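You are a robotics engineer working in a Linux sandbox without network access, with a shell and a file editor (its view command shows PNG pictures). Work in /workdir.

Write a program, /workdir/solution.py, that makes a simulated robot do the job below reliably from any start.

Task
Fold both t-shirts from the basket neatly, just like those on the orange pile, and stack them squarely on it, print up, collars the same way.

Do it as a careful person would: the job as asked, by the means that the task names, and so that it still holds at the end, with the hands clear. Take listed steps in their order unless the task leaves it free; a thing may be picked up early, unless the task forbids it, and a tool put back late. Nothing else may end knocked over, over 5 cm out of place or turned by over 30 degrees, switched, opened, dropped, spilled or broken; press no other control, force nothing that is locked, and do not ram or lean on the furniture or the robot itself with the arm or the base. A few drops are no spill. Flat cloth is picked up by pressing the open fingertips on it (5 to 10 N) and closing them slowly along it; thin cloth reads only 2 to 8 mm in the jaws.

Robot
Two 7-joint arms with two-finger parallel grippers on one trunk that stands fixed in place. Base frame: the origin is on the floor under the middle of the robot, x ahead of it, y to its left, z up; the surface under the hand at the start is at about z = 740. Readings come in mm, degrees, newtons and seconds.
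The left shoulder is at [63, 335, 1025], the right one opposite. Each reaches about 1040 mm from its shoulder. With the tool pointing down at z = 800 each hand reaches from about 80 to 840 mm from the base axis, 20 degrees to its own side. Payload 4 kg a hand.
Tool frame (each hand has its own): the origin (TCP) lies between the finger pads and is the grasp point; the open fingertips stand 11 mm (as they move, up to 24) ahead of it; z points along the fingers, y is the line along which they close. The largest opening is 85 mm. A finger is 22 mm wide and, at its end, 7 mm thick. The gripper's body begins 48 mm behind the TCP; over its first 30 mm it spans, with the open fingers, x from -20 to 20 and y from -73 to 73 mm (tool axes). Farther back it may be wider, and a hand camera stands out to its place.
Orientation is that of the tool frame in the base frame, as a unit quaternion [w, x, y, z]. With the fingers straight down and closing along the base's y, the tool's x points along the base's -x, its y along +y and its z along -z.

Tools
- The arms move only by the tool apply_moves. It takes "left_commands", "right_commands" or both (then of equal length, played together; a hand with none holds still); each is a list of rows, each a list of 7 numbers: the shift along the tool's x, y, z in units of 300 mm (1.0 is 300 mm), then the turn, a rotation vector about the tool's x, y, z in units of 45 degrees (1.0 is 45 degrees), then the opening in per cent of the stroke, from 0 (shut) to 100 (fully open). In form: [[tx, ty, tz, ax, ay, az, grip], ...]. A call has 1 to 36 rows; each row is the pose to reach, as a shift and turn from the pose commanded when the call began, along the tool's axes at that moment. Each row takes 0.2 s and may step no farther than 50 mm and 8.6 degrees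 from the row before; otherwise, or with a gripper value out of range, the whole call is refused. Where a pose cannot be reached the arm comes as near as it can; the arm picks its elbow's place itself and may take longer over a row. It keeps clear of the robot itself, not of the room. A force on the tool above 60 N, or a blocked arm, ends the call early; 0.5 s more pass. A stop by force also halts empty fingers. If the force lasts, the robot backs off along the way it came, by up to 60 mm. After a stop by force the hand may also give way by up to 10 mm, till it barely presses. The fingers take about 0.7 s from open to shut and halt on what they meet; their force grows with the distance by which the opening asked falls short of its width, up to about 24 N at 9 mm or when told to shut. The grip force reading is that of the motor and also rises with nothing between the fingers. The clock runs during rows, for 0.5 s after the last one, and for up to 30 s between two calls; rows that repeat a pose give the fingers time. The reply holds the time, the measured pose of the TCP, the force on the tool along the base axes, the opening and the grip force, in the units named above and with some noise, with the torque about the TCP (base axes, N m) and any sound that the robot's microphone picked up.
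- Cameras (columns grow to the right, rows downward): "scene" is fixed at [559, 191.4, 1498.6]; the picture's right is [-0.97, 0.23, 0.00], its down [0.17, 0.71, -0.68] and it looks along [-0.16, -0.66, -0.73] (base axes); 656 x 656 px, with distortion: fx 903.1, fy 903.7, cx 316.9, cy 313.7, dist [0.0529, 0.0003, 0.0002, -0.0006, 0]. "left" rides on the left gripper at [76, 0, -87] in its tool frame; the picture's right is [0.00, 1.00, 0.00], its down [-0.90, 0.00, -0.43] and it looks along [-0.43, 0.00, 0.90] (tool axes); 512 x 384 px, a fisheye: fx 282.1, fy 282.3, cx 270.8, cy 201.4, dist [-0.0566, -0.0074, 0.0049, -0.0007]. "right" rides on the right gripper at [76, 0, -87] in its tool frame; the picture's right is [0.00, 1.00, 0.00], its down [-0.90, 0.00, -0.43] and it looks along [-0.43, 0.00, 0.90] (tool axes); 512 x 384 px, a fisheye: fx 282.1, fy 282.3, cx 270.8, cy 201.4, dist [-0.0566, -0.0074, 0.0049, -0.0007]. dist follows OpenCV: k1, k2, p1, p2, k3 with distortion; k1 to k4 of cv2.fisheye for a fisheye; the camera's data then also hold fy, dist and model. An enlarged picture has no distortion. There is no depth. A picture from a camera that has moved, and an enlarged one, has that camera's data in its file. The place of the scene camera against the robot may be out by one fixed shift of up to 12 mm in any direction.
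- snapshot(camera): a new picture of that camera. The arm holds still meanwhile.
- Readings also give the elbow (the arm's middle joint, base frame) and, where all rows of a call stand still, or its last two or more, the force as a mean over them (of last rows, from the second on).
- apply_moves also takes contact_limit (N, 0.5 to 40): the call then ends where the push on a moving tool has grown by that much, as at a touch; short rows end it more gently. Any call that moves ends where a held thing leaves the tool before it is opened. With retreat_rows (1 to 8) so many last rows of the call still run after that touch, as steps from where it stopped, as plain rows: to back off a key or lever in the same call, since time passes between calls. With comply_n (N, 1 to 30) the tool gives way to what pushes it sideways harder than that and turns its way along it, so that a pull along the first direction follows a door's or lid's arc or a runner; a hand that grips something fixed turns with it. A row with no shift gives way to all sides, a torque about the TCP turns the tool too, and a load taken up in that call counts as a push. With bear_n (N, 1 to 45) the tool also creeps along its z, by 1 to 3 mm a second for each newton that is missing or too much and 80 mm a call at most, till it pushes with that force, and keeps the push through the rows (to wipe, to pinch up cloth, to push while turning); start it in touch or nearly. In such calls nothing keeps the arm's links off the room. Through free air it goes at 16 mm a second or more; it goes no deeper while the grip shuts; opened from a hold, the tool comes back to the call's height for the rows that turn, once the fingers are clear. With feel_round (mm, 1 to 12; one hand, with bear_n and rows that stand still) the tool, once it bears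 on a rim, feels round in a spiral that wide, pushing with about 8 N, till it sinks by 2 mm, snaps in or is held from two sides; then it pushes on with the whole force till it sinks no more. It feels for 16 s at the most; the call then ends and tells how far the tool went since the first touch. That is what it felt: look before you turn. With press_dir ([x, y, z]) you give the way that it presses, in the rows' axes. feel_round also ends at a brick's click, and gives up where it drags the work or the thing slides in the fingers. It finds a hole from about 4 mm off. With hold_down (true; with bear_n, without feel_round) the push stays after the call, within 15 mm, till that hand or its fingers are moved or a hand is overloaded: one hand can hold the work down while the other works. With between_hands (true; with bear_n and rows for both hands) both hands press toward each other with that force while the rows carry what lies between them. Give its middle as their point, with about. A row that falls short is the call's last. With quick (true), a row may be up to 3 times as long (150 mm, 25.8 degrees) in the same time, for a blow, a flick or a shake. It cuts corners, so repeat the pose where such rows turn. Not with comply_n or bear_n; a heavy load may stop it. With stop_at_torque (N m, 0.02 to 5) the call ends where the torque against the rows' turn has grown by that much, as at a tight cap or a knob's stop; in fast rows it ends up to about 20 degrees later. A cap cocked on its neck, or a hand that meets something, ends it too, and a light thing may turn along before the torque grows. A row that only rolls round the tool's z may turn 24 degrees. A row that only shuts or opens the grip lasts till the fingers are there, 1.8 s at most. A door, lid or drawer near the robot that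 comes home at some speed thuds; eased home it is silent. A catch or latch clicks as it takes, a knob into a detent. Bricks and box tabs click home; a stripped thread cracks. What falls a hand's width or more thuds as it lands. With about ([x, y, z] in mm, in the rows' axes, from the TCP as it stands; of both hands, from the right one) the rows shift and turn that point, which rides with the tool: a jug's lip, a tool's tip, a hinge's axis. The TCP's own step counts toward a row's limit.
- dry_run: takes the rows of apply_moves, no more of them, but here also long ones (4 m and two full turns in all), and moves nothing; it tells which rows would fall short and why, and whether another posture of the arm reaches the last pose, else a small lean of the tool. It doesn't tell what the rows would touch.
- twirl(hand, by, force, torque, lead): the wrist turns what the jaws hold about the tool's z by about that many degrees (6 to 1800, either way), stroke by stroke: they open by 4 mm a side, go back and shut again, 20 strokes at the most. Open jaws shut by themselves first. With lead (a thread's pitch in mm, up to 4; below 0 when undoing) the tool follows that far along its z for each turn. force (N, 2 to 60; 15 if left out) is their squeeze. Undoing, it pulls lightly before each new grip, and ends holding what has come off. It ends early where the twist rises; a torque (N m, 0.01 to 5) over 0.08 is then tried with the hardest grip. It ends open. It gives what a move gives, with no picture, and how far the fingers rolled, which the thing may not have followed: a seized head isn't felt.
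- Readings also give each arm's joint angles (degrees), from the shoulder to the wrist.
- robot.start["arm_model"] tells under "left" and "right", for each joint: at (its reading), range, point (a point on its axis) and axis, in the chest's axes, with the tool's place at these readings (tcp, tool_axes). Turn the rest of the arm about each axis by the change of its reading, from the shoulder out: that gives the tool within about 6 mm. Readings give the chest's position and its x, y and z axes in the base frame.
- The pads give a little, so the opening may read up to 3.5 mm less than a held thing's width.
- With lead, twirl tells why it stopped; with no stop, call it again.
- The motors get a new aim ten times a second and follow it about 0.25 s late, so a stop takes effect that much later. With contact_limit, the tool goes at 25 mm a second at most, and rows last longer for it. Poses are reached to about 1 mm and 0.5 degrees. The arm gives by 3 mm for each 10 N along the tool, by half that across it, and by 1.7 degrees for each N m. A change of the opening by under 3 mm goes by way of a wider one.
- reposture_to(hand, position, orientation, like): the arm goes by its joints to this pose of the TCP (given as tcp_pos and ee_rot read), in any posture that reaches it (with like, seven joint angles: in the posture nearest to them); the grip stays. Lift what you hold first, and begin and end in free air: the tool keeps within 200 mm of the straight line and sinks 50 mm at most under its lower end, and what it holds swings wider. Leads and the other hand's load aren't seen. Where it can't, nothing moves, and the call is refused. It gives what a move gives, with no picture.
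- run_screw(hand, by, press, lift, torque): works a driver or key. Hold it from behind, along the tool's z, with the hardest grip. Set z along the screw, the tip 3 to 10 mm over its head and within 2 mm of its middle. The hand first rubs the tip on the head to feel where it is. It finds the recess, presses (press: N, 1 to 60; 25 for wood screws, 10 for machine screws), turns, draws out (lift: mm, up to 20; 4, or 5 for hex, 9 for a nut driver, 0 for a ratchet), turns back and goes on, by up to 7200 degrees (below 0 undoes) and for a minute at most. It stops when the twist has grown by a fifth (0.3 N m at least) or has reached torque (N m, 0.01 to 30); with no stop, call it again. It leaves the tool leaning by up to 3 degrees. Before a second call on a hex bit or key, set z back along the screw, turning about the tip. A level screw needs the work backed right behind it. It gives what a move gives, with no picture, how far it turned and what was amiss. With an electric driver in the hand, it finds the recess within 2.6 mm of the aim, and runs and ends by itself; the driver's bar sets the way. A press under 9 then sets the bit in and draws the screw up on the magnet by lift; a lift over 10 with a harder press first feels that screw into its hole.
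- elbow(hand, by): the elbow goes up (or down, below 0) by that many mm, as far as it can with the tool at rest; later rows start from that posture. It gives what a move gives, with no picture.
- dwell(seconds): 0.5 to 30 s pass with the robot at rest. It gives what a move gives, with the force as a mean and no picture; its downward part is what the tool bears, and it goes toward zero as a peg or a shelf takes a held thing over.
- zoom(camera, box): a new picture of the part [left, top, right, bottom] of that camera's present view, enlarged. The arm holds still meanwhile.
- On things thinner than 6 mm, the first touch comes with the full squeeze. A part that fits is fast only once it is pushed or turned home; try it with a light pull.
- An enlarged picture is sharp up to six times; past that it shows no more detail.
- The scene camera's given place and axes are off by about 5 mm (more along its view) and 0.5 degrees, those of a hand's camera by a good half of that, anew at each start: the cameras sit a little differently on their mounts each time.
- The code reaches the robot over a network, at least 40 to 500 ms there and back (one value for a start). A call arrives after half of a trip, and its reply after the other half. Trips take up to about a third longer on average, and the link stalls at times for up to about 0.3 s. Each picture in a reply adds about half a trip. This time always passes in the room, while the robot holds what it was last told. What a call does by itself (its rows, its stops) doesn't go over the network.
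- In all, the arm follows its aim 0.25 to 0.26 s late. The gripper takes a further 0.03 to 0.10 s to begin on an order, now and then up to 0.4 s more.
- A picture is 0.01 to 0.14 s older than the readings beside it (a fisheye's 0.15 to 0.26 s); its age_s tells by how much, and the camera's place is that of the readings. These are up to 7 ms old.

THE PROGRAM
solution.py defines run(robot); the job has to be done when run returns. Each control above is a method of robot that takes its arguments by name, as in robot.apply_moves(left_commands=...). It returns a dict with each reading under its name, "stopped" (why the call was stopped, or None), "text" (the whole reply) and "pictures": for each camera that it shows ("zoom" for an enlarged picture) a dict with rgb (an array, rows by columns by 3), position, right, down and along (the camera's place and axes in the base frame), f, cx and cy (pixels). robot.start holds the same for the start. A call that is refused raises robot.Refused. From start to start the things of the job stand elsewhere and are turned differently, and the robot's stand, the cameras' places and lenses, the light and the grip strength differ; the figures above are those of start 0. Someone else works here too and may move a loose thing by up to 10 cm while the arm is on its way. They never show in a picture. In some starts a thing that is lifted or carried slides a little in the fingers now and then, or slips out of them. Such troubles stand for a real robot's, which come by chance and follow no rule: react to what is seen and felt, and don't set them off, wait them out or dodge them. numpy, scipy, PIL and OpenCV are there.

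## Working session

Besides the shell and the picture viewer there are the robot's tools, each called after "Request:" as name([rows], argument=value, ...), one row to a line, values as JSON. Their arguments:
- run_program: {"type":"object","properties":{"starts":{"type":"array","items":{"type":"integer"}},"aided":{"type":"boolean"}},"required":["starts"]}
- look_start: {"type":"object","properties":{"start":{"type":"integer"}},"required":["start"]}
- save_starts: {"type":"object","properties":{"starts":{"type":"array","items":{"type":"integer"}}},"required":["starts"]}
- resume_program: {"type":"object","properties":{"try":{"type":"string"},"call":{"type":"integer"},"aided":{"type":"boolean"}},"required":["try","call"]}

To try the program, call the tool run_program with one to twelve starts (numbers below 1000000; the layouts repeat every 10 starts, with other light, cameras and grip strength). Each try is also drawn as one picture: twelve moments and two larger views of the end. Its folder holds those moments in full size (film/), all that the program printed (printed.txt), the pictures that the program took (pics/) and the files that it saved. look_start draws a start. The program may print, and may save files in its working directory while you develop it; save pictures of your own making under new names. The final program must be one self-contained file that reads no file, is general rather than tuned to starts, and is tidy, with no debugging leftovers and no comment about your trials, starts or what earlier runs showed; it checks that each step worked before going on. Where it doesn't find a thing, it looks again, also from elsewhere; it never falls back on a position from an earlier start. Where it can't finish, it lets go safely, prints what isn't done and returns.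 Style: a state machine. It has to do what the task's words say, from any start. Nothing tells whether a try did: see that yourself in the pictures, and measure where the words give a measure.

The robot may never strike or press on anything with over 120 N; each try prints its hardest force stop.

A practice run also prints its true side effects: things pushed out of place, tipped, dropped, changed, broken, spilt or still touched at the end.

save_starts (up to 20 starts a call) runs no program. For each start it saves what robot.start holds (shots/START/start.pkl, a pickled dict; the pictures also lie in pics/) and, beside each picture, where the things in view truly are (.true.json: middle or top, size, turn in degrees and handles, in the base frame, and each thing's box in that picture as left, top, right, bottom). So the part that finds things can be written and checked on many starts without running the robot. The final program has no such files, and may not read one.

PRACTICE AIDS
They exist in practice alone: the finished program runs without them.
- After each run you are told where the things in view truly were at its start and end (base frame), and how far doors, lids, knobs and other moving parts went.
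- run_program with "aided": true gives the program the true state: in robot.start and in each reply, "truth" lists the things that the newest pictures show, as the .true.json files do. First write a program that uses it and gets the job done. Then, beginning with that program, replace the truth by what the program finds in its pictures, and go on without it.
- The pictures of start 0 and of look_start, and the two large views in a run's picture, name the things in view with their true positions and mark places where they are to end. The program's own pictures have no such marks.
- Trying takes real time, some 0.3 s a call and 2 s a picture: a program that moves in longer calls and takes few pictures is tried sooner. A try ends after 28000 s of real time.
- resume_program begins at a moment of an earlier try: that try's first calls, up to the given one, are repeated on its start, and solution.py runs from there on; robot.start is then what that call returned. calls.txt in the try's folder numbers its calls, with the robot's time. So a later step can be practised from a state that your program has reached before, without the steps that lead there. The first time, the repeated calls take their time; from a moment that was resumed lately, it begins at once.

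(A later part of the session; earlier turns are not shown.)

View /workdir/view/a.png

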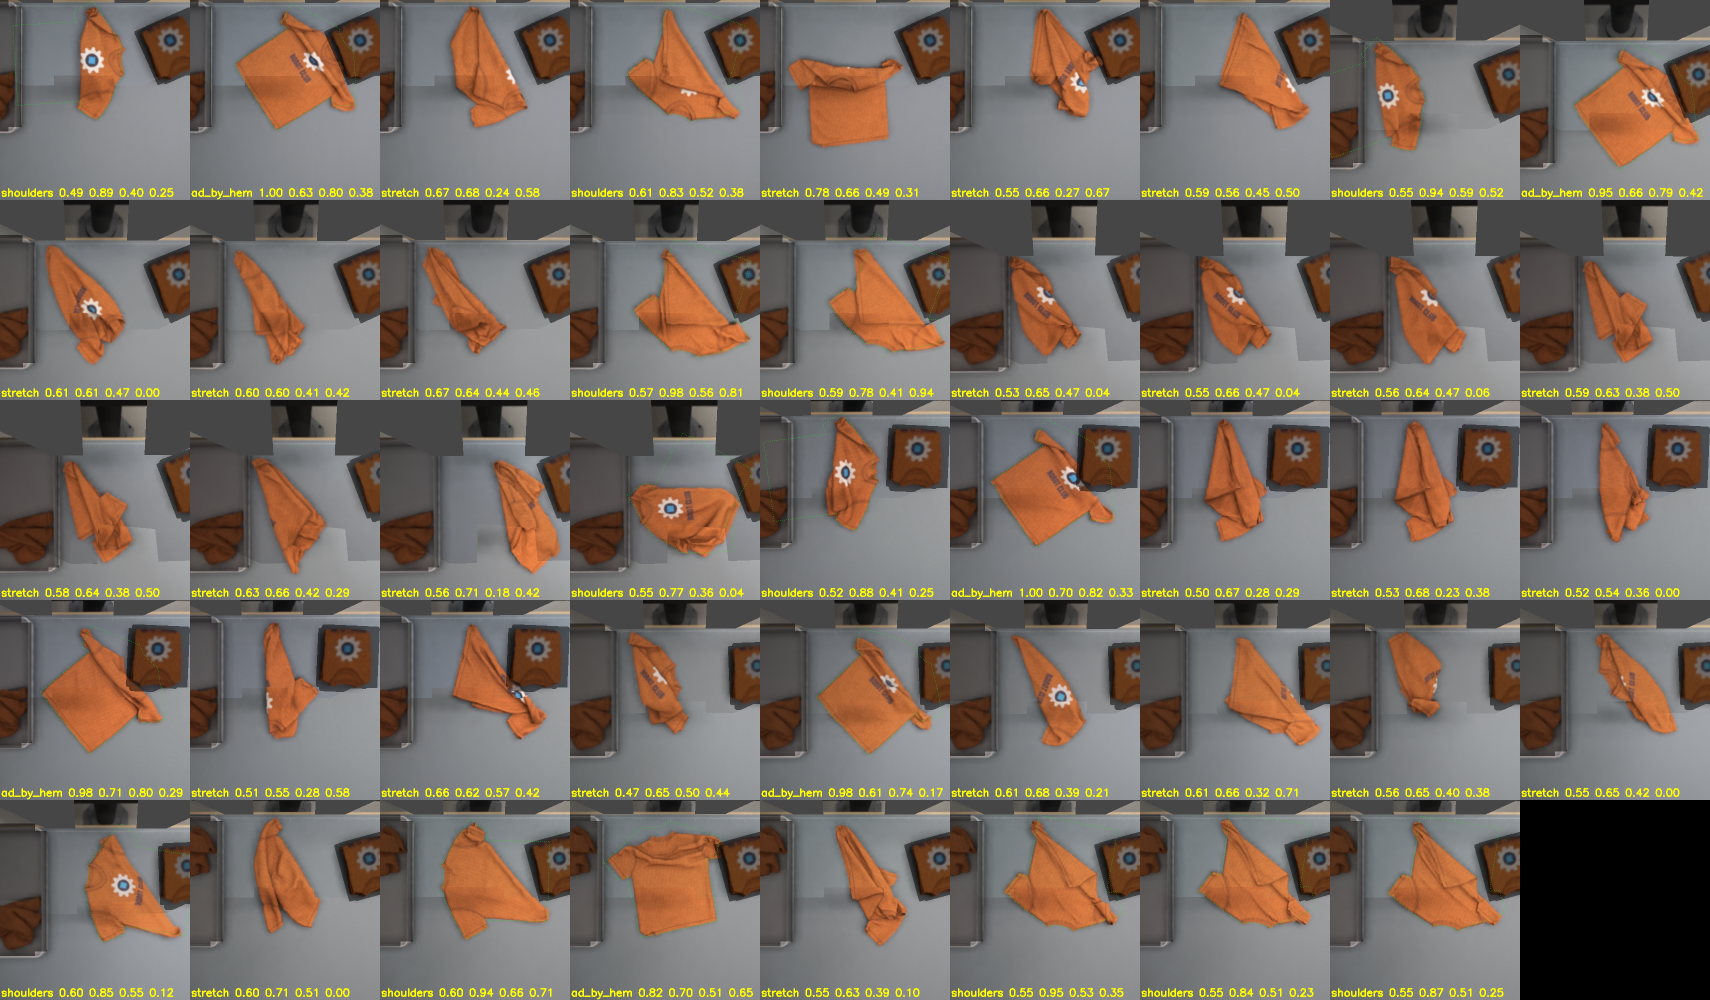

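```bash
cd /workdir && cat src/c_job.py
```

```text
# ---------------------------------------------------------------- the job

SHIRTS = 2
MOST_STEPS = 140
LONG_ENOUGH = 400.0             # a shirt drawn out this long has two corners for its ends


def nearest_yaw(yaw, wanted):
    return yaw + wrap(wanted - yaw, 180)


def swing_round(grips, frame, hang, z):
    """Poses that lift two grips to z and bring them side by side to `hang`, across and along in a frame."""
    span = grips["left"].spot - grips["right"].spot
    middle = grips["right"].spot + span / 2
    first, last = (wrap(angle - 90) + 90 for angle in (heading(span), heading(frame.way(hang[0], 0))))
    paths = {hand: [] for hand in grips}
    for height, way, share in ((0.2, 0.0, 0.0), (0.5, 0.2, 0.5), (1.0, 0.6, 0.9), (1.0, 1.0, 1.0)):
        centre = middle + way * (frame.world([0, hang[1]]) - middle)
        half = unit(first + share * (last - first)) * ((1 - way) * length(span) / 2 + way * hang[0])
        for hand, grip in grips.items():
            yaw = grip.shut()[3]
            turn = nearest_yaw(yaw + last - first, hang[2]) - yaw
            paths[hand].append(pose(centre + SIDE[hand] * half, TABLE + height * (z - TABLE), yaw + share * turn))
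    return paths


class Job:
    """A state machine: each state is a method that returns the next one."""

    def __init__(self, robot):
        self.robot = robot
        self.room = Room()
        self.arms = Arms(robot, self.room)
        self.stacked = 0
        self.last = None        # the last step that pinched the shirt
        self.held = []          # where the hands last had the shirt, or missed it
        self.spreads = 0        # how often it has been laid out
        self.folds = 0          # how many of its three folds have been begun
        self.sighting = self.shirt = None

    def run(self):
        state = self.survey
        for self.step in range(MOST_STEPS):  #D
            log(f"== {self.step} {state.__name__} t={self.arms.reply['time_s']:.0f} real={time.time() - T0:.0f}")  #D
            if dev_stop(self, state): return  #D
            try: state = state()  #D
            except (Setback, self.robot.Refused) as trouble: log("SETBACK", trouble); TRACE.append(f"!{trouble}"); state = self.recover  #D
            if state is None: return  #D
        for _ in range(MOST_STEPS):
            try:
                state = state()
            except (Setback, self.robot.Refused):
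                state = self.recover
            if state is None:
                return
        self.recover()

    # ------------------------------------------------------------ helpers

    def look_down(self, hand, xy, z=1090.0, lean=15.0):
        """Takes a picture with the hand's camera over a point."""
        goal = pose(np.array(xy) - [45, 0], z, 0, (lean, 0), OPEN)
        self.arms.travel({hand: ease({hand: [goal]}, self.room)[0][hand][0]})
        return self.picture(hand)

    def picture(self, hand):
        return dev_truth(self.robot.snapshot(camera=hand))["pictures"][hand]  #D
        return self.robot.snapshot(camera=hand)["pictures"][hand]

    def park(self, *hands):
        places = {"left": 430.0, "right": max(-380.0, self.room.wall() + 200)}
        self.arms.travel({hand: pose((430, places[hand]), 1050, 0, (10, 0), OPEN) for hand in hands})

    def take(self, step, plans):
        """Pinches by the first plan that is easy for the arms, else by the least hard one.

        A plan is the grips, the paths that follow and a note. Gives the eased paths and that note.
        """
        tried = []
        for grips, paths, note in itertools.islice(plans, 8):
            paths, worst = fit_paths({hand: [grip.stance(grip.shut(), grip.width, grip.floor), *paths[hand]]
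                                      for hand, grip in grips.items()}, self.room)
            hardness = worst + max(0, *(length(path[0, 4:6]) - 34 for path in paths.values())) / 6
            log("  plan", round(hardness, 1), round(worst, 1), note, {h: (g.spot.round(), round(g.out), paths[h][0, 3:6].round()) for h, g in grips.items()})  #D
            tried.append((hardness, grips, paths, note))
            if hardness < 1:
                break
        hardness, grips, paths, note = min(tried, key=lambda plan: plan[0])
        if hardness > 3:
            return None, None
        if self.sighting: sketch(f"s{self.step - 1:02d}.png", self.sighting, self.shirt, [g.spot for g in grips.values()], f"{self.step} {TRACE[-1]}")  #D
        self.last, self.held = step, [grip.spot for grip in grips.values()]
        self.park(*(hand for hand in HANDS if hand not in grips))
        self.arms.pinch(grips, paths)
        return {hand: path[1:] for hand, path in paths.items()}, note

    def carry(self, paths, part=slice(None), **options):
        self.arms.follow({hand: path[part] for hand, path in paths.items()}, **options)
        self.arms.check_hold(paths)

    def let_go(self, ways, width=40.0):
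        self.held = [self.arms.aim[hand][:2] for hand in ways]
        self.arms.release(ways, width)
        return self.inspect

    def edge_grip(self, edge, way, width=36.0, floor=TABLE):
        """A grip just inside an edge that faces `way`, turned as far as it takes to keep the fingers clear."""
        middle = edge - (width / 2 - 6) * unit(way)

        def cost(turn):
            knuckles = middle + np.outer([-1, 1], unit(way + turn)) * (width / 2 + 15)
            return abs(turn) / 6 - min(self.room.gap(np.c_[knuckles, [TABLE + 40] * 2]).min(), 32)

        out = way + min(range(-90, 91, 10), key=cost)
        return Grip(middle - width / 2 * unit(out), out, width, floor=floor)

    def tip_grip(self, region, tip, floor=TABLE):
        return self.edge_grip(tip, region.pointing(tip), 38, floor)

    def drag_plan(self, hand, grip, centre, top):
        """Hangs the shirt from one grip and lays it down the lane, toward the robot."""
        needs = [(0, -25, 30, 6), (60, 20, 25, 10), (-60, 20, 25, 10), (110, 150, 20, 25), (-110, 150, 20, 25),
                 (130, 330, 20, 25), (-130, 330, 20, 25), (0, 500, 80, 20)]
        handles = [("right", (0, 0)), ("left", (0, 470)), (hand, (0, 0)), (hand, (0, 490))]
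        frame = self.room.places(needs, handles, (10, 20, 30))[0][1]
        first = grip.shut(90)
        yaw = nearest_yaw(first[3], frame.angle + 90)
        over = (grip.spot + centre) / 2
        path = [first, pose(over, TABLE + 300, first[3]), pose(centre, top, first[3]),
                pose(frame.world([0, 440]), top - 15, yaw), pose(frame.world([0, 510]), TABLE + 490, yaw),
                pose(frame.world([0, 470]), TABLE + 400, yaw), pose(frame.world([0, 80]), TABLE + 50, yaw),
                pose(frame.origin, TABLE + 18, yaw, frame.way(0, 15))]
        return {hand: grip}, {hand: path}, frame

    # ------------------------------------------------------------ states that look

    def survey(self):
        """Finds the basket, the pile and the table's edge."""
        arms, room = self.arms, self.room
        arms.follow({"left": [np.r_[420, 250, 1080, arms.aim["left"][3:6], OPEN]],
                     "right": [np.r_[max(arms.aim["right"][0], 380), -300, 1080, arms.aim["right"][3:6], OPEN]]})
        for shift in np.array([(0, 0), (-100, -80), (80, 100)]):
            arms.travel({"left": pose(shift + (460, 270), 1180, 0, (18, 0), OPEN),
                         "right": pose(shift + (500, -120), 1190, 0, (20, 0), OPEN)})
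            lane = [self.picture("right")]
            room.see_basket(lane)
            if room.basket is not None and room.see_pile([self.picture("left")]):
                room.see_edge(lane)
                return self.inspect
        print("The basket or the pile was not found.")
        return None

    def inspect(self):
        """Looks over the table and picks the step that suits the shirt as it lies."""
        room = self.room
        if self.arms.aim["right"][1] > room.lane() + 40:
            self.park("right")
        room.see_pile([self.look_down("left", room.pile.origin + [20, 0])])
        pictures = [self.look_down("right", (room.edge + x, room.lane()), lean=lean) for x, lean in ((150, 14), (430, 22))]
        room.see_basket(pictures)
        view = View(pictures, TABLE + 6)
        unknown = room.hidden(view)
        cloths = [region for region in view.cloths(~unknown) if room.clearance(region.points).max() > 20]
        if not cloths:
            self.sighting = None  #D
            return self.fetch
        self.sighting = Sighting(view, cloths[0], unknown)
        sketch(f"s{self.step:02d}.png", self.sighting, None, [], f"{self.step}")  #D
        return self.next_fold() or self.next_unfolding()

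    def next_fold(self):
        """The step that follows the folds begun, if the shirt has the shape that they should give it."""
        sighting = self.sighting
        if self.folds >= 3 and find_folded(sighting.view, sighting.region):
            return self.stack
        if self.folds >= 2:
            frame, size = fit_box(sighting.outline, self.shirt.angle)
            straight = np.mean(np.abs(box_distance(frame.local(sighting.outline), size)) < 10)
            log("  strip", frame, size, straight)  #D
            if straight > 0.8 and abs(size[0] - 2 * CREASE) < 22 and abs(size[1] - SHIRT_LENGTH) < 30:
                self.shirt = Frame(frame.world([0, -size[1] / 2]), frame.angle)
                return self.fold_in_half
        if self.folds >= 1:
            frame = sighting.refine(self.shirt, ONE_SIDE_FOLDED)
            log("  one side", frame, sighting.share(frame, ONE_SIDE_FOLDED, 11))  #D
            if sighting.share(frame, ONE_SIDE_FOLDED, 11) > 0.75:
                self.shirt = frame
                return self.fold_second_side
        self.folds = 0
        return None

    def next_unfolding(self):
        """The step that makes the most of the edges that lie in the open."""
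        sighting, share = self.sighting, self.sighting.share
        hem = sighting.match(HEM)
        tops = [(sighting.match(edge), edge) for edge in (np.vstack([SHOULDERS, sleeve]) for sleeve in SLEEVES)]
        top, top_edge = max(tops, key=lambda entry: share(*entry))
        flat = sighting.refine(max(hem, top, key=lambda frame: share(frame, FLAT)), FLAT)
        sleeves = min(share(flat, sleeve, 14) for sleeve in SLEEVES)
        log("  hem", hem, share(hem, HEM), "top", top, share(top, top_edge), "body", share(flat, BODY), "sleeves", sleeves, "print", sighting.shows_print(), "long", length(np.diff(sighting.ends(), axis=0)))  #D
        leeway = 0.04 * min(self.spreads, 5)
        if share(flat, BODY) > 0.92 - leeway and sleeves > 0.7 - 2 * leeway:
            if abs(wrap(flat.angle - 180)) < 45 and not sighting.shows_print():
                self.shirt = flat
                return self.fold_first_side
        if share(hem, HEM) > 0.8 and self.last != self.spread_by_hem:
            self.shirt = hem
            return self.spread_by_hem
        if share(top, top_edge) > 0.72 or share(flat, BODY) > 0.75:
            self.shirt = flat if share(flat, BODY) > 0.75 else top
            return self.spread_by_shoulders
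        return self.stretch

    # ------------------------------------------------------------ states that unfold

    def fetch(self):
        """Takes a shirt out of the basket by a part that sticks out."""
        room = self.room
        pictures = [self.look_down("right", room.basket.world([-70, along])) for along in (110, -110)]
        room.see_basket(pictures)
        cloths = View(pictures, TABLE + 12).cloths(room.from_basket(MAP) < 0)
        if not cloths:
            print("No shirt is left in the basket or on the table.")
            return None

        def remoteness(points):
            return length(points - room.basket.origin) / 600 + sum(length(points - spot) < 60 for spot in self.held)

        cloth = min(cloths, key=lambda region: remoteness(region.centre))
        paths, frame = self.take(self.fetch, (self.drag_plan("right", self.tip_grip(cloth, tip, TABLE + 4), cloth.centre, TABLE + 580)
                                              for tip in cloth.tips(remoteness)))
        if paths is None:
            raise Setback("no part of the shirt can be reached")
        self.spreads = self.folds = 0
        self.carry(paths, step=46)
        return self.let_go({"right": frame.way(0, -1)})

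    def draw_out(self):
        """Hangs the shirt from the tip farthest from the last hold; its lowest point is then a corner."""
        region = self.sighting.region

        def dullness(points):
            apart = np.min([length(points - spot) for spot in self.held or [region.centre]], axis=0)
            return (self.sighting.unknown(points) < 8) + (self.room.clearance(points) < 10) - apart / 800

        paths, frame = self.take(self.draw_out, (self.drag_plan(hand, self.tip_grip(region, tip), region.centre, TABLE + 540)
                                                 for tip in region.tips(dullness)
                                                 for hand in sorted(HANDS, key=lambda hand: length(tip - SHOULDER[hand][:2]))))
        if paths is None:
            raise Setback("no part of the shirt can be reached")
        self.carry(paths, step=46)
        return self.let_go({hand: frame.way(0, -1) for hand in paths})

    def stretch(self):
        """Holds the shirt taut by two opposite corners and lays it down with only that one crease."""
        needs = [(side * across, along, clear, slack) for side in (1, -1) for across, along, clear, slack in
                 ((260, 0, 25, 8), (215, 20, 40, 15), (110, 15, 20, 15), (40, 50, 10, 30), (180, -200, 15, 20), (150, -320, 40, 15))]
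        handles = [("left", (235, 0)), ("right", (-235, 0)), ("left", (200, -200)), ("right", (50, -270))]
        frame = self.room.places(needs, handles, (105, 110, 115))[0][1]
        ends = sorted(self.sighting.ends(), key=lambda end: -frame.local(end)[0])
        if length(ends[0] - ends[1]) < LONG_ENOUGH or self.last == self.stretch:
            return self.draw_out
        grips = {hand: self.tip_grip(self.sighting.region, end) for hand, end in zip(HANDS, ends)}
        half = length(grips["left"].spot - grips["right"].spot) / 2 - 5
        paths = swing_round(grips, frame, (half, -200, frame.angle), TABLE + 380)
        for hand, path in paths.items():
            path += [pose(frame.world([SIDE[hand] * half, along]), TABLE + z, path[-1][3])
                     for along, z in ((-320, 320), (-50, 50), (0, 18))]
            for step in path[1:]:
                step[4:6] = frame.way(-SIDE[hand] * 10, 0)
        paths, _ = self.take(self.stretch, [(grips, paths, frame)])
        if paths is None:
            return self.draw_out
        self.carry(paths, slice(4), step=46)

        apart = {hand: np.r_[frame.way(SIDE[hand], 0), np.zeros(5)] for hand in HANDS}
        self.carry({hand: [path[3] + (250 - half) * apart[hand]] for hand, path in paths.items()}, step=3, contact_limit=3)
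        gained = length(self.arms.aim["left"][:2] - self.arms.aim["right"][:2]) / 2 - 4 - half
        log("  stretched", half, gained)  #D
        self.carry(ease({hand: path[4:] + gained * apart[hand] for hand, path in paths.items()}, self.room)[0])
        return self.let_go({hand: apart[hand][:2] for hand in HANDS})

    def spread_by_hem(self):
        pair = []
        for side in (1, -1):
            way = self.shirt.way(side, -1) / np.sqrt(2)
            corner = self.sighting.region.edge_near(self.shirt.world([side * HALF_WIDTH, 0]), way, 25)
            pair.append(self.edge_grip(corner, heading(way), 34))
        return self.spread(self.spread_by_hem, pair, (139, 20), SHIRT_LENGTH)

    def spread_by_shoulders(self):
        pair = []
        for side in (1, -1):
            way = self.shirt.way(*SLEEVE_NORMAL * [side, 1])
            pair.append(self.edge_grip(self.sighting.region.edge_near(self.shirt.world([side * 172, 365]), way, 30), heading(way), 32))
        return self.spread(self.spread_by_shoulders, pair, (160, 346), 0)

    def spread(self, step, pair, hold, tail):
        """Hangs the shirt from a pair of grips and lays it flat, print down and collar toward the robot.

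        hold: where a grip is on the shirt, across and along. tail: how far along its lowest edge is.
        """
        grips = dict(zip(HANDS, pair[::-1] if self.sighting.shows_print() else pair))
        drop, way = abs(hold[1] - tail), np.sign(hold[1] - tail)

        def plan(frame):
            paths = swing_round(grips, frame, (hold[0], tail + way * 40, frame.angle + 90), TABLE + drop + 80)
            for hand, path in paths.items():
                side, yaw = SIDE[hand], path[-1][3]
                path += [pose(frame.world([side * hold[0], tail + way * gone]), TABLE + z, yaw - side * way * toe, frame.way(-side * 10, -way * back))
                         for gone, z, toe, back in ((-30, drop + 35, 0, 0), (10, drop - 25, 0, 0), (drop - 50, 50, 15, 15), (drop, 17, 25, 25))]
            return grips, paths, frame

        needs = [(side * across, along, clear, slack) for side in (1, -1) for across, along, clear, slack in
                 ((160, 0, 20, 8), (185, 45, 25, 8), (160, 150, 15, 8), (197, 244, 8, 12), (240, 324, 10, 14),
                  (178, 350, 34, 4), (205, 390, 20, 12), (110, 405, 15, 12), (55, SHIRT_LENGTH, 25, 8))]
        handles = [(hand, (side * across, along)) for hand, side in SIDE.items()
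                   for across, along in ((130, 36), (172, 350), (-172, 330), (-130, 130))]
        places = self.room.places(needs, handles, range(165, 201, 5))
        places.sort(key=lambda place: place[0] + ((place[1].angle - 180) / 15)**2)
        paths, frame = self.take(step, (plan(frame) for _, frame in places[:3]))
        if paths is None:
            return self.stretch
        self.carry(paths, slice(5))
        self.carry(paths, slice(5, None))
        self.spreads += 1
        return self.let_go({hand: frame.way(0, way) for hand in HANDS})

    # ------------------------------------------------------------ states that fold

    def fold_first_side(self):
        self.folds = 1
        return self.fold_side("left")

    def fold_second_side(self):
        self.folds = 2
        return self.fold_side("right")

    def fold_side(self, own):
        """Folds one side over the back, one hand on its sleeve and one on its hem corner."""
        frame, region, side = self.shirt, self.sighting.region, SIDE[own]
        normal, outward, down = frame.way(*SLEEVE_NORMAL * [side, 1]), frame.way(side, 0), frame.way(0, -1)
        sleeve = self.edge_grip(region.edge_near(frame.world(SLEEVE_TOP * [side, 1]), normal, 14), heading(normal))
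        hem = frame.local(region.edge_near(frame.world([side * 125, 0]), down))[1]
        corner = self.edge_grip(region.edge_near(frame.world([side * 160, hem + 42]), outward), heading(frame.way(side, 0.25)), 38)

        def plan(hands):
            grips, paths = dict(zip(hands, (sleeve, corner))), {}
            for hand, slack, lean, height in zip(hands, (20, 16), (35, 25), (65, 28)):
                first = grips[hand].shut(12)
                across, along = frame.local(first[:2])
                turn = wrap(2 * (frame.angle - grips[hand].out) - side * 90) - side * 90
                goal = frame.world([side * (2 * CREASE + slack) - across, along])
                paths[hand] = arc(first, pose(goal, TABLE + 20, first[3] + turn, lean * unit(grips[hand].out + turn)), height)
            return grips, paths, {hand: unit(2 * frame.angle - grip.out) for hand, grip in grips.items()}

        paths, ways = self.take(self.fold_side, map(plan, ((own, OTHER[own]), (OTHER[own], own))))
        if paths is None:
            return self.stretch
        self.carry(paths)
        return self.let_go(ways)

    def fold_in_half(self):
        """Draws the strip within easy reach and lays its collar end on its hem, which turns the print up."""
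        strip = self.shirt

        def plan(drag):
            frame, grips, paths = Frame(strip.world([0, drag]), strip.angle), {}, {}
            for hand, side in SIDE.items():
                inward, yaw = strip.way(-side * 15, 0), strip.angle + 90
                grips[hand] = Grip(strip.world([side * 62, 390]), strip.angle, 44, lean=inward)
                drawn = pose(frame.world([side * 63, 388]), TABLE + 30, yaw, inward)
                last = pose(frame.world([side * 63, 36]), TABLE + 24, yaw, inward + strip.way(0, 30))
                paths[hand] = [pose(strip.world([side * 63, 396]), TABLE + 25, yaw, inward), drawn, *arc(drawn, last, 110, 8)]
            return grips, paths, frame

        farthest = np.clip(strip.origin[0] - max(690, self.room.edge + 360), 15, 220)
        paths, _ = self.take(self.fold_in_half, map(plan, np.linspace(farthest, 15, 4)))
        if paths is None:
            return self.draw_out
        self.folds = 3
        self.carry(paths)
        return self.let_go({hand: strip.way(0, -1) for hand in HANDS}, 50)

    def stack(self):
        """Hangs the folded shirt from its open end and lays it on the pile, fold first."""
        room = self.room
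        self.park("right")
        view = View([self.look_down("left", self.sighting.region.centre + [20, 0], 1060)], TABLE + 14)
        found = [find_folded(view, region) for region in view.cloths(~room.hidden(view))]
        log("  bundle", found)  #D
        if not found or found[0] is None:
            raise Setback("the folded shirt is not where it was")
        bundle, size, _ = found[0]
        hang, top = size[1] - 48, room.pile_top
        source, target = (Frame(frame.world([0, -size[1] / 2]), frame.angle) for frame in (bundle, room.pile))
        grips, paths = {}, {}
        for hand, side in SIDE.items():
            grips[hand] = Grip(source.world([-side * 58, hang]), source.angle, 56, lean=source.way(side * 15, 0))
            steps = [(source, hang - 20, TABLE + 80, 0), (source, hang - 90, TABLE + 160, 0), (source, 20, top + hang + 50, 0),
                     (target, 15, top + hang + 50, 0), (target, 15, top + hang + 10, 0), (target, 32, top + hang - 15, 0),
                     (target, 0.62 * hang, top + 0.62 * hang, 10), (target, hang - 15, top + 50, 20), (target, hang, top + 20, 30)]
            paths[hand] = [pose(frame.world([-side * 60, along]), z, frame.angle + 90, frame.way(side * 15, -back))
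                           for frame, along, z, back in steps]
        paths, _ = self.take(self.stack, [(grips, paths, target)])
        if paths is None:
            raise Setback("the folded shirt cannot be taken to the pile")
        self.carry(paths, slice(3))
        self.carry(paths, slice(3, 5))
        for hand in HANDS: self.picture(hand)  #D
        self.carry(paths, slice(5, None), step=30)
        self.let_go({hand: target.way(0, 1) for hand in HANDS}, 60)
        return self.check_pile

    def check_pile(self):
        room = self.room
        room.pile_top += FOLDED_HEIGHT
        self.park("right")
        room.see_pile([self.look_down("left", room.pile.origin + [20, 0])])
        self.robot.zoom(camera="left", box=[150, 30, 390, 270])  #D
        self.stacked += 1
        return self.inspect if self.stacked < SHIRTS else None

    def recover(self):
        """Lays down what the hands still hold, over the free lane, and lifts them clear."""
        arms, room = self.arms, self.room
        holding = [hand for hand in HANDS if arms.holds(hand)]
        for hand in set(HANDS) - set(holding):
            here = arms.aim[hand]
            arms.follow({hand: [np.r_[here[:2], max(here[2], HOVER), here[3:6], opening] for opening in (max(here[6], 20), OPEN)]})
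        if holding:
            if min(arms.aim[hand][2] for hand in holding) > TABLE + 100:
                self.park(*set(HANDS) - set(holding))
                shift = np.array([room.edge + 280, room.lane()]) - np.mean([arms.aim[hand][:2] for hand in holding], axis=0)
                arms.follow(ease({hand: [pose(arms.aim[hand][:2] + shift, z, arms.aim[hand][3]) for z in (arms.aim[hand][2], TABLE + 60)]
                                  for hand in holding}, room)[0])
            arms.release({hand: unit(arms.aim[hand][3] + 90) for hand in holding}, 30)
        return self.survey if room.edge is None else self.inspect


def run(robot):
    job = Job(robot)
    job.run()
    print(" ".join(TRACE), f"t={job.arms.reply['time_s']:.0f} real={time.time() - T0:.0f}")  #D
    if job.stacked < SHIRTS:
        print(f"Not done: {SHIRTS - job.stacked} of {SHIRTS} shirts are not folded and stacked.")
TRACE = []  #D
def dev_truth(r):  #D
    for t in r.get("truth", []):  #D
        if "shirt" in t["name"]: print(r.get("time_s"), t, file=open("truth.txt", "a"))  #D
    return r  #D
def dev_stop(job, state):  #D
    if state != job.inspect: TRACE.append(state.__name__)  #D
    return state != job.inspect and state != job.recover and (time.time() - T0 > LIMIT or __import__("os").path.exists("/workdir/STOP"))  #D
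LIMIT = 1900  #D
```

```bash
cd /workdir && cat src/a_motion.py
```

```text
"""Folds the t-shirts from the basket and stacks them on the pile.

Lengths are in mm and angles in degrees, in the base frame. A hand's pose is the row
[x, y, z, yaw, lean_x, lean_y, opening]: the place of the shut fingertips, the heading of
the camera's side of the hand, and the way in which the fingers tilt from straight down.
"""
import itertools
import time  #D
from dataclasses import dataclass

import cv2
import numpy as np
from scipy import ndimage
from scipy.optimize import least_squares
from scipy.spatial.transform import Rotation

T0 = time.time()  #D
np.set_printoptions(precision=1, suppress=True, linewidth=200, legacy="1.25")  #D
def log(*a): print(__import__("re").sub(r"(\.\d\d)\d+|array|origin=|frame=", r"\1", " ".join(map(str, a))), file=open("log.txt", "a"))  #D
HANDS = ("left", "right")
SIDE = {"left": 1, "right": -1}
OTHER = {"left": "right", "right": "left"}
SHOULDER = {hand: np.array([60.0, 330.0 * SIDE[hand], 1025.0]) for hand in HANDS}
UPPER_ARM, FOREARM, HAND_LENGTH = 421.0, 314.4, 333.5
TIP = 24.0                      # from the TCP to the shut fingertips
OPEN = 85.0
TABLE = 740.0
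HOVER = TABLE + 135             # above all that lies on the table
UP = np.array([0.0, 0.0, 1.0])

# Balls that cover a shut hand: their places in the tool's axes, from the fingertips, and radii.
HAND_BALLS = np.array([[0, 1, -12, 12], [0, -1, -12, 12], [0, 13, -58, 20], [0, -13, -58, 20],
                       [0, 0, -100, 42], [0, 0, -150, 46], [0, 0, -210, 46], [0, 0, -270, 46],
                       [0, 0, -333, 52], [76, 0, -111, 34], [-48, 0, -165, 34]], float)
LINK_STEPS = np.linspace(0, 1, 6)[:-1]
BALL_RADII = np.r_[HAND_BALLS[:, 3], np.full(2 * len(LINK_STEPS), 50.0)]


class Setback(Exception):
    """A step did not work; the job lets go, looks again and goes on from what it sees."""


# ---------------------------------------------------------------- geometry

def unit(angle):
    return np.array([np.cos(np.radians(angle)), np.sin(np.radians(angle))])


def heading(vector):
    return float(np.degrees(np.arctan2(vector[1], vector[0])))


def wrap(angle, period=360.0):
    return (angle + period / 2) % period - period / 2


def length(vectors):
    return np.linalg.norm(vectors, axis=-1)


def pose(xy, z, yaw, lean=(0, 0), opening=0):
    return np.array([xy[0], xy[1], z, yaw, lean[0], lean[1], opening], float)


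def arc(first, last, height, count=6):
    """Poses on a half ellipse from one pose to another, as a flap's edge goes round its fold."""
    turn = np.linspace(0, np.pi, count + 1)[1:, None]
    path = first + (last - first) * turn / np.pi
    path[:, :2] = first[:2] + (last[:2] - first[:2]) * (1 - np.cos(turn)) / 2
    path[:, 2] += height * np.sin(turn[:, 0])
    return list(path)


@dataclass
class Frame:
    """A place on the table. Its coordinates run across (to the right) and along its heading."""
    origin: np.ndarray
    angle: float

    def axes(self):
        return np.array([unit(self.angle - 90), unit(self.angle)])

    def world(self, points):
        return self.origin + np.asarray(points, float) @ self.axes()

    def local(self, points):
        return (np.asarray(points, float) - self.origin) @ self.axes().T

    def way(self, across, along):
        return np.array([across, along], float) @ self.axes()


# ---------------------------------------------------------------- arm model

def tool_axes(poses):
    poses = np.atleast_2d(poses)
    zero = np.zeros(len(poses))
    lean = Rotation.from_rotvec(np.c_[poses[:, 5], -poses[:, 4], zero], degrees=True)
    yaw = Rotation.from_rotvec(np.c_[zero, zero, poses[:, 3]], degrees=True)
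    return (lean * yaw).as_matrix() * [1, -1, -1]


def arm_shape(hand, poses):
    """Ball centres, shoulder-to-wrist distance and joint angles, with the elbow on top."""
    poses = np.atleast_2d(poses)
    axes, shoulder = tool_axes(poses), SHOULDER[hand]
    wrist = poses[:, :3] - HAND_LENGTH * axes[:, :, 2]
    reach = length(wrist - shoulder)
    out = (wrist - shoulder) / reach[:, None]
    level = np.cross(UP, out)
    level /= length(level)[:, None]
    along = np.minimum((reach**2 + UPPER_ARM**2 - FOREARM**2) / (2 * reach), UPPER_ARM)
    upper = along[:, None] * out + np.sqrt(UPPER_ARM**2 - along**2)[:, None] * np.cross(out, level)
    fore = wrist - shoulder - upper
    opened = HAND_BALLS[:, :3] + np.sign(HAND_BALLS[:, :3]) * [0, 0.5, 0] * poses[:, 6, None, None]
    balls = np.concatenate([
        poses[:, None, :3] + opened @ axes.transpose(0, 2, 1),
        shoulder + LINK_STEPS[:, None] * upper[:, None],
        shoulder + upper[:, None] + LINK_STEPS[:, None] * fore[:, None]], axis=1)

    ahead = np.cross(level, UP)
    fore /= length(fore)[:, None]
    seen = np.stack([np.cross(level, fore), level, fore], axis=1) @ (axes * [-1, -1, 1])
    sign = np.where(seen[:, 0, 2] < 0, -1, 1)
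    lift = np.arctan2((upper * ahead).sum(1), upper[:, 2])
    bend = np.arctan2((fore * ahead).sum(1), fore[:, 2]) % (2 * np.pi) - lift
    joints = np.degrees(np.c_[
        -SIDE[hand] * np.arctan2(out[:, 1], out[:, 0]), lift, 0 * lift, bend,
        SIDE[hand] * np.arctan2(sign * seen[:, 1, 2], sign * seen[:, 0, 2]),
        sign * np.arccos(np.clip(seen[:, 2, 2], -1, 1)),
        SIDE[hand] * np.arctan2(sign * seen[:, 2, 1], -sign * seen[:, 2, 0])])
    return balls, reach, joints


def strain(paths, room):
    """By how much each pose of the paths comes too near a limit, the room or the other arm."""
    excess, shapes = [], []
    for hand, path in paths.items():
        balls, reach, joints = arm_shape(hand, path)
        shapes.append(balls)
        excess += [(reach - 700) / 2, (295 - reach) / 2, np.abs(joints[:, 5]) - 106,
                   (10 - (room.gap(balls) - BALL_RADII).min(1)) / 4,
                   (TABLE + 15 - (balls[:, 4:, 2] - BALL_RADII[4:]).min(1)) / 4]
    if len(shapes) == 2:
        gaps = length(shapes[0][:, :, None] - shapes[1][:, None]) - BALL_RADII - BALL_RADII[:, None]
        excess.append((60 - gaps.min((1, 2))) / 5)
    return np.maximum(excess, 0).ravel()


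def ease(paths, room, first="free"):
    """Leans the hands as little as the arms need. Gives the paths and a cost.

    The first pose may be "free", "fixed", or "level": with both fingertips at one height.
    """
    def leaned(change):
        result = {hand: np.array(path) for hand, path in paths.items()}
        for path, extra in zip(result.values(), change):
            path[:, 4:6] += extra
        return result

    def residuals(flat):
        change = flat.reshape(shape)
        trial = leaned(change)
        uneven = [path[0, 4:6] @ unit(path[0, 3] + 90) / 3 for path in trial.values() if first == "level"]
        return np.r_[flat / 40, np.diff(change, axis=1).ravel() / 15, uneven,
                     change[:, 0].ravel() * 5 * (first == "fixed"), strain(trial, room)]

    shape = len(paths), max(map(len, paths.values())), 2
    found = least_squares(residuals, np.zeros(np.prod(shape)), x_scale=10, max_nfev=25, ftol=1e-3)
    return leaned(found.x.reshape(shape)), found.cost


def fit_paths(paths, room):
    """Eases paths that begin with a pinch, with the best side for each camera. Gives them and their strain."""
    choices = []
    for flips in itertools.product((0, 180), repeat=len(paths)):
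        turned = {hand: np.array(path) + [0, 0, 0, flip, 0, 0, 0] for (hand, path), flip in zip(paths.items(), flips)}
        eased, cost = ease(turned, room, "level")
        for hand, path in eased.items():
            joints = arm_shape(hand, path)[2]
            roll = np.abs(np.unwrap(wrap(joints[:, 6] + joints[:, 4] * np.cos(np.radians(joints[:, 5]))), period=360)).max()
            cost += roll / 200 + (max(0, roll - 135) / 8)**2
        choices.append((cost, eased))
    best = min(choices, key=lambda choice: choice[0])[1]
    return best, strain(best, room).max()


# ---------------------------------------------------------------- moving

@dataclass
class Grip:
    """Where jaws close on the table. At an edge only the outer finger moves, coming from `out`."""
    spot: np.ndarray
    out: float
    width: float = 38.0
    at_edge: bool = True
    floor: float = TABLE
    lean: tuple = (0, 0)

    def shut(self, rise=0.0):
        return pose(self.spot, self.floor + rise, self.out + 90, self.lean)

    def stance(self, shut, opening, z):
        """The pose, turned like `shut`, in which the lowest corner of the open fingers is at z."""
        axes = tool_axes(shut)[0]
        drawn_back = 56.8 - np.sqrt(57**2 - (opening / 2 - 5.1)**2)
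        place = np.r_[self.spot + self.at_edge * unit(self.out) * opening / 2, z] + drawn_back * axes[:, 2]
        place[2] += abs(axes[2, 1]) * (opening / 2 + 7) + abs(axes[2, 0]) * 9
        return np.r_[place, shut[3:6], opening]


class Arms:
    """The two arms, with the pose that each was last told to take."""

    def __init__(self, robot, room):
        self.robot, self.room = robot, room
        self.reply = robot.start
        self.aim = {hand: self.measured(hand, 0.0, min(self.opening(hand), OPEN)) for hand in HANDS}

    def opening(self, hand):
        return self.reply[hand + "_opening"]

    def force(self, hand):
        return np.array(self.reply[hand + "_ft_force"], float)

    def holds(self, hand):
        return self.aim[hand][6] == 0 and self.opening(hand) > 0.75

    def measured(self, hand, near_yaw, opening):
        w, x, y, z = self.reply[hand + "_ee_rot"]
        axes = Rotation.from_quat([x, y, z, w]).as_matrix()
        fingers = axes[:, 2]
        lean = unit(heading(fingers)) * np.degrees(np.arctan2(length(fingers[:2]), -fingers[2]))
        yaw = heading(Rotation.from_rotvec([-lean[1], lean[0], 0], degrees=True).apply(axes[:, 0]))
        tip = np.array(self.reply[hand + "_tcp_pos"], float) + TIP * fingers
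        return pose(tip, tip[2], near_yaw + wrap(yaw - near_yaw), lean, opening)

    def follow(self, paths, step=40.0, **options):
        """Moves the hands together through their lists of poses."""
        keys = {hand: np.vstack([self.aim[hand], path]) for hand, path in paths.items()}
        counts = 1
        for key in keys.values():
            key[0, 3] = key[1, 3] + wrap(key[0, 3] - key[1, 3])
            change = np.diff(key, axis=0)
            counts = np.maximum(counts, np.ceil(np.maximum(length(change[:, :3]) / step, length(change[:, 3:6]) / 7)))
        marks = np.r_[0, np.cumsum(counts)]
        times = np.arange(1, marks[-1] + 1)
        rows = {hand: np.array([np.interp(times, marks, column) for column in key.T]).T for hand, key in keys.items()}
        for first in range(0, len(times), 36):
            self.play({hand: row[first:first + 36] for hand, row in rows.items()}, options)
            if self.reply["stopped"]:
                break

    def play(self, paths, options):
        commands = {}
        for hand, path in paths.items():
            begin, axes = tool_axes(self.aim[hand])[0], tool_axes(path)
            shifts = (path[:, :3] - TIP * axes[:, :, 2] - self.aim[hand][:3] + TIP * begin[:, 2]) @ begin
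            turns = Rotation.from_matrix(begin.T @ axes).as_rotvec(degrees=True)
            commands[hand + "_commands"] = np.c_[shifts / 300, turns / 45, np.clip(path[:, 6] / 0.85, 0, 100)].tolist()
        t, t0 = time.time(), self.reply["time_s"]  #D
        self.reply = self.robot.apply_moves(**commands, **options)
        cut_short = self.reply["stopped"] or "short by" in self.reply["text"]
        note = ""  #D
        for hand, path in paths.items():
            goal, force = path[-1], self.force(hand)
            reached = self.measured(hand, goal[3], goal[6])
            note += f" | {hand[0]} {reached[:6]} err {reached[:3] - goal[:3]} o {self.opening(hand)} F {force}"  #D
            pressing = length(force) > 3
            if pressing:
                fingers = tool_axes(reached)[0, :, 2]
                reached[:3] -= 0.15 * (force + fingers * (force @ fingers))
            last_step = goal - (path[-2] if len(path) > 1 else self.aim[hand])
            settled = length(last_step[:3]) < 15 and length(wrap(last_step[3:6])) < 2 and not pressing
            self.aim[hand] = goal + (1.0 if cut_short else 0.6 * settled) * (reached - goal)
        log(f"  {self.reply['time_s']:.1f}: {len(path)} rows {self.reply['time_s'] - t0:.1f}s/{time.time() - t:.0f}", self.reply["stopped"] or "", note, *[l for l in self.reply["text"].split("\n") if not l.startswith(("left_", "right_", "chest", "time_s")) and "allow a turn" not in l])  #D
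        if cut_short and "contact_limit" not in options:
            if max(length(self.aim[hand][:3] - path[-1, :3]) for hand, path in paths.items()) > 8:
                raise Setback("a move fell short")

    def travel(self, goals):
        """Takes empty hands through free air, each with its elbow on top."""
        for hand in 2 * sorted(goals, key=lambda hand: length(goals[hand][:3] - SHOULDER[hand])):
            goal = goals[hand]
            if length(goal[:3] - self.aim[hand][:3]) + length(wrap(goal[3:6] - self.aim[hand][3:6])) < 4:
                continue
            axes = tool_axes(goal)[0]
            x, y, z, w = Rotation.from_matrix(axes).as_quat().tolist()
            t, t0 = time.time(), self.reply["time_s"]  #D
            try:
                self.reply = self.robot.reposture_to(hand=hand, position=(goal[:3] - TIP * axes[:, 2]).tolist(),
                                                     orientation=[w, x, y, z], like=arm_shape(hand, goal)[2][0].tolist())
            except self.robot.Refused as refusal:  #D
                log("  refused", hand, goal, refusal)  #D
                continue  #D
            except self.robot.Refused:
                continue
            reached = self.measured(hand, goal[3], self.aim[hand][6])
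            log(f"  {self.reply['time_s']:.1f}: travel {self.reply['time_s'] - t0:.1f}s/{time.time() - t:.0f}", hand, goal, arm_shape(hand, goal)[2][0].round(), self.reply[hand + "_joint angles"], self.reply["stopped"] or "")  #D
            self.aim[hand] = reached if self.reply["stopped"] else np.r_[goal[:6], reached[6]]
            if self.reply["stopped"]:
                raise Setback("an arm was stopped on its way")
        refused = {hand: [goal] for hand, goal in goals.items() if length(goal[:3] - self.aim[hand][:3]) > 4}
        if refused:
            self.follow(refused)

    def pinch(self, grips, paths, push=8.0):
        """Presses the open fingertips down, closes them slowly and checks that each has cloth."""
        def stances(share, heights):
            return {hand: [grip.stance(paths[hand][0], part * grip.width, floor[hand] + z) for part, z in zip(share, heights)]
                    for hand, grip in grips.items()}

        floor = {hand: grip.floor for hand, grip in grips.items()}
        self.travel({hand: path[0] for hand, path in stances([1], [HOVER - TABLE]).items()})
        self.follow(stances([1] * 3, [120, 90, 66]))
        above = stances([1], [8])
        self.follow(above, contact_limit=15)
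        if any(self.aim[hand][2] > above[hand][0][2] + 12 for hand in grips):
            raise Setback("something is in the way of the fingers")
        for heights in ([4, 0, 0], [0, 0], [0, 0]):
            self.follow(stances([1] * 3, heights), step=8)
            pushes = {hand: self.force(hand)[2] for hand in grips}
            floor = {hand: floor[hand] + 0.3 * (pushes[hand] - push) for hand in grips}
            if min(pushes.values()) > push / 2:
                break
        self.follow(stances([*np.linspace(1, 0, 7), 0, 0], [0] * 7 + [3, 10]))
        self.check_hold(grips)

    def check_hold(self, hands):
        if not all(self.holds(hand) for hand in hands):
            raise Setback("a hand has no cloth")

    def release(self, ways, width=50.0):
        """Opens the finger on the side `way` of each hand, so that the pinched cloth falls flat."""
        paths = {}
        for hand, way in ways.items():
            here, axes = self.aim[hand], tool_axes(self.aim[hand])[0]
            aside = axes[:, 1] * np.sign(axes[:2, 1] @ way)
            steps = [(0, 0, 0), (0.2, 0, 0), (0.55, 0, 0), (1, 0, 0), (1, 4, 0), (1, 14, 4), (1, 20, 25), (1, 20, 60), (1, 20, 99)]
            paths[hand] = [here + np.r_[aside * part * width / 2 - back * axes[:, 2] + rise * UP, 0, 0, 0, part * width]
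                           for part, back, rise in steps]
            paths[hand][-1][6] = OPEN
        self.follow({hand: path[1:] for hand, path in ease(paths, self.room, "fixed")[0].items()})
```

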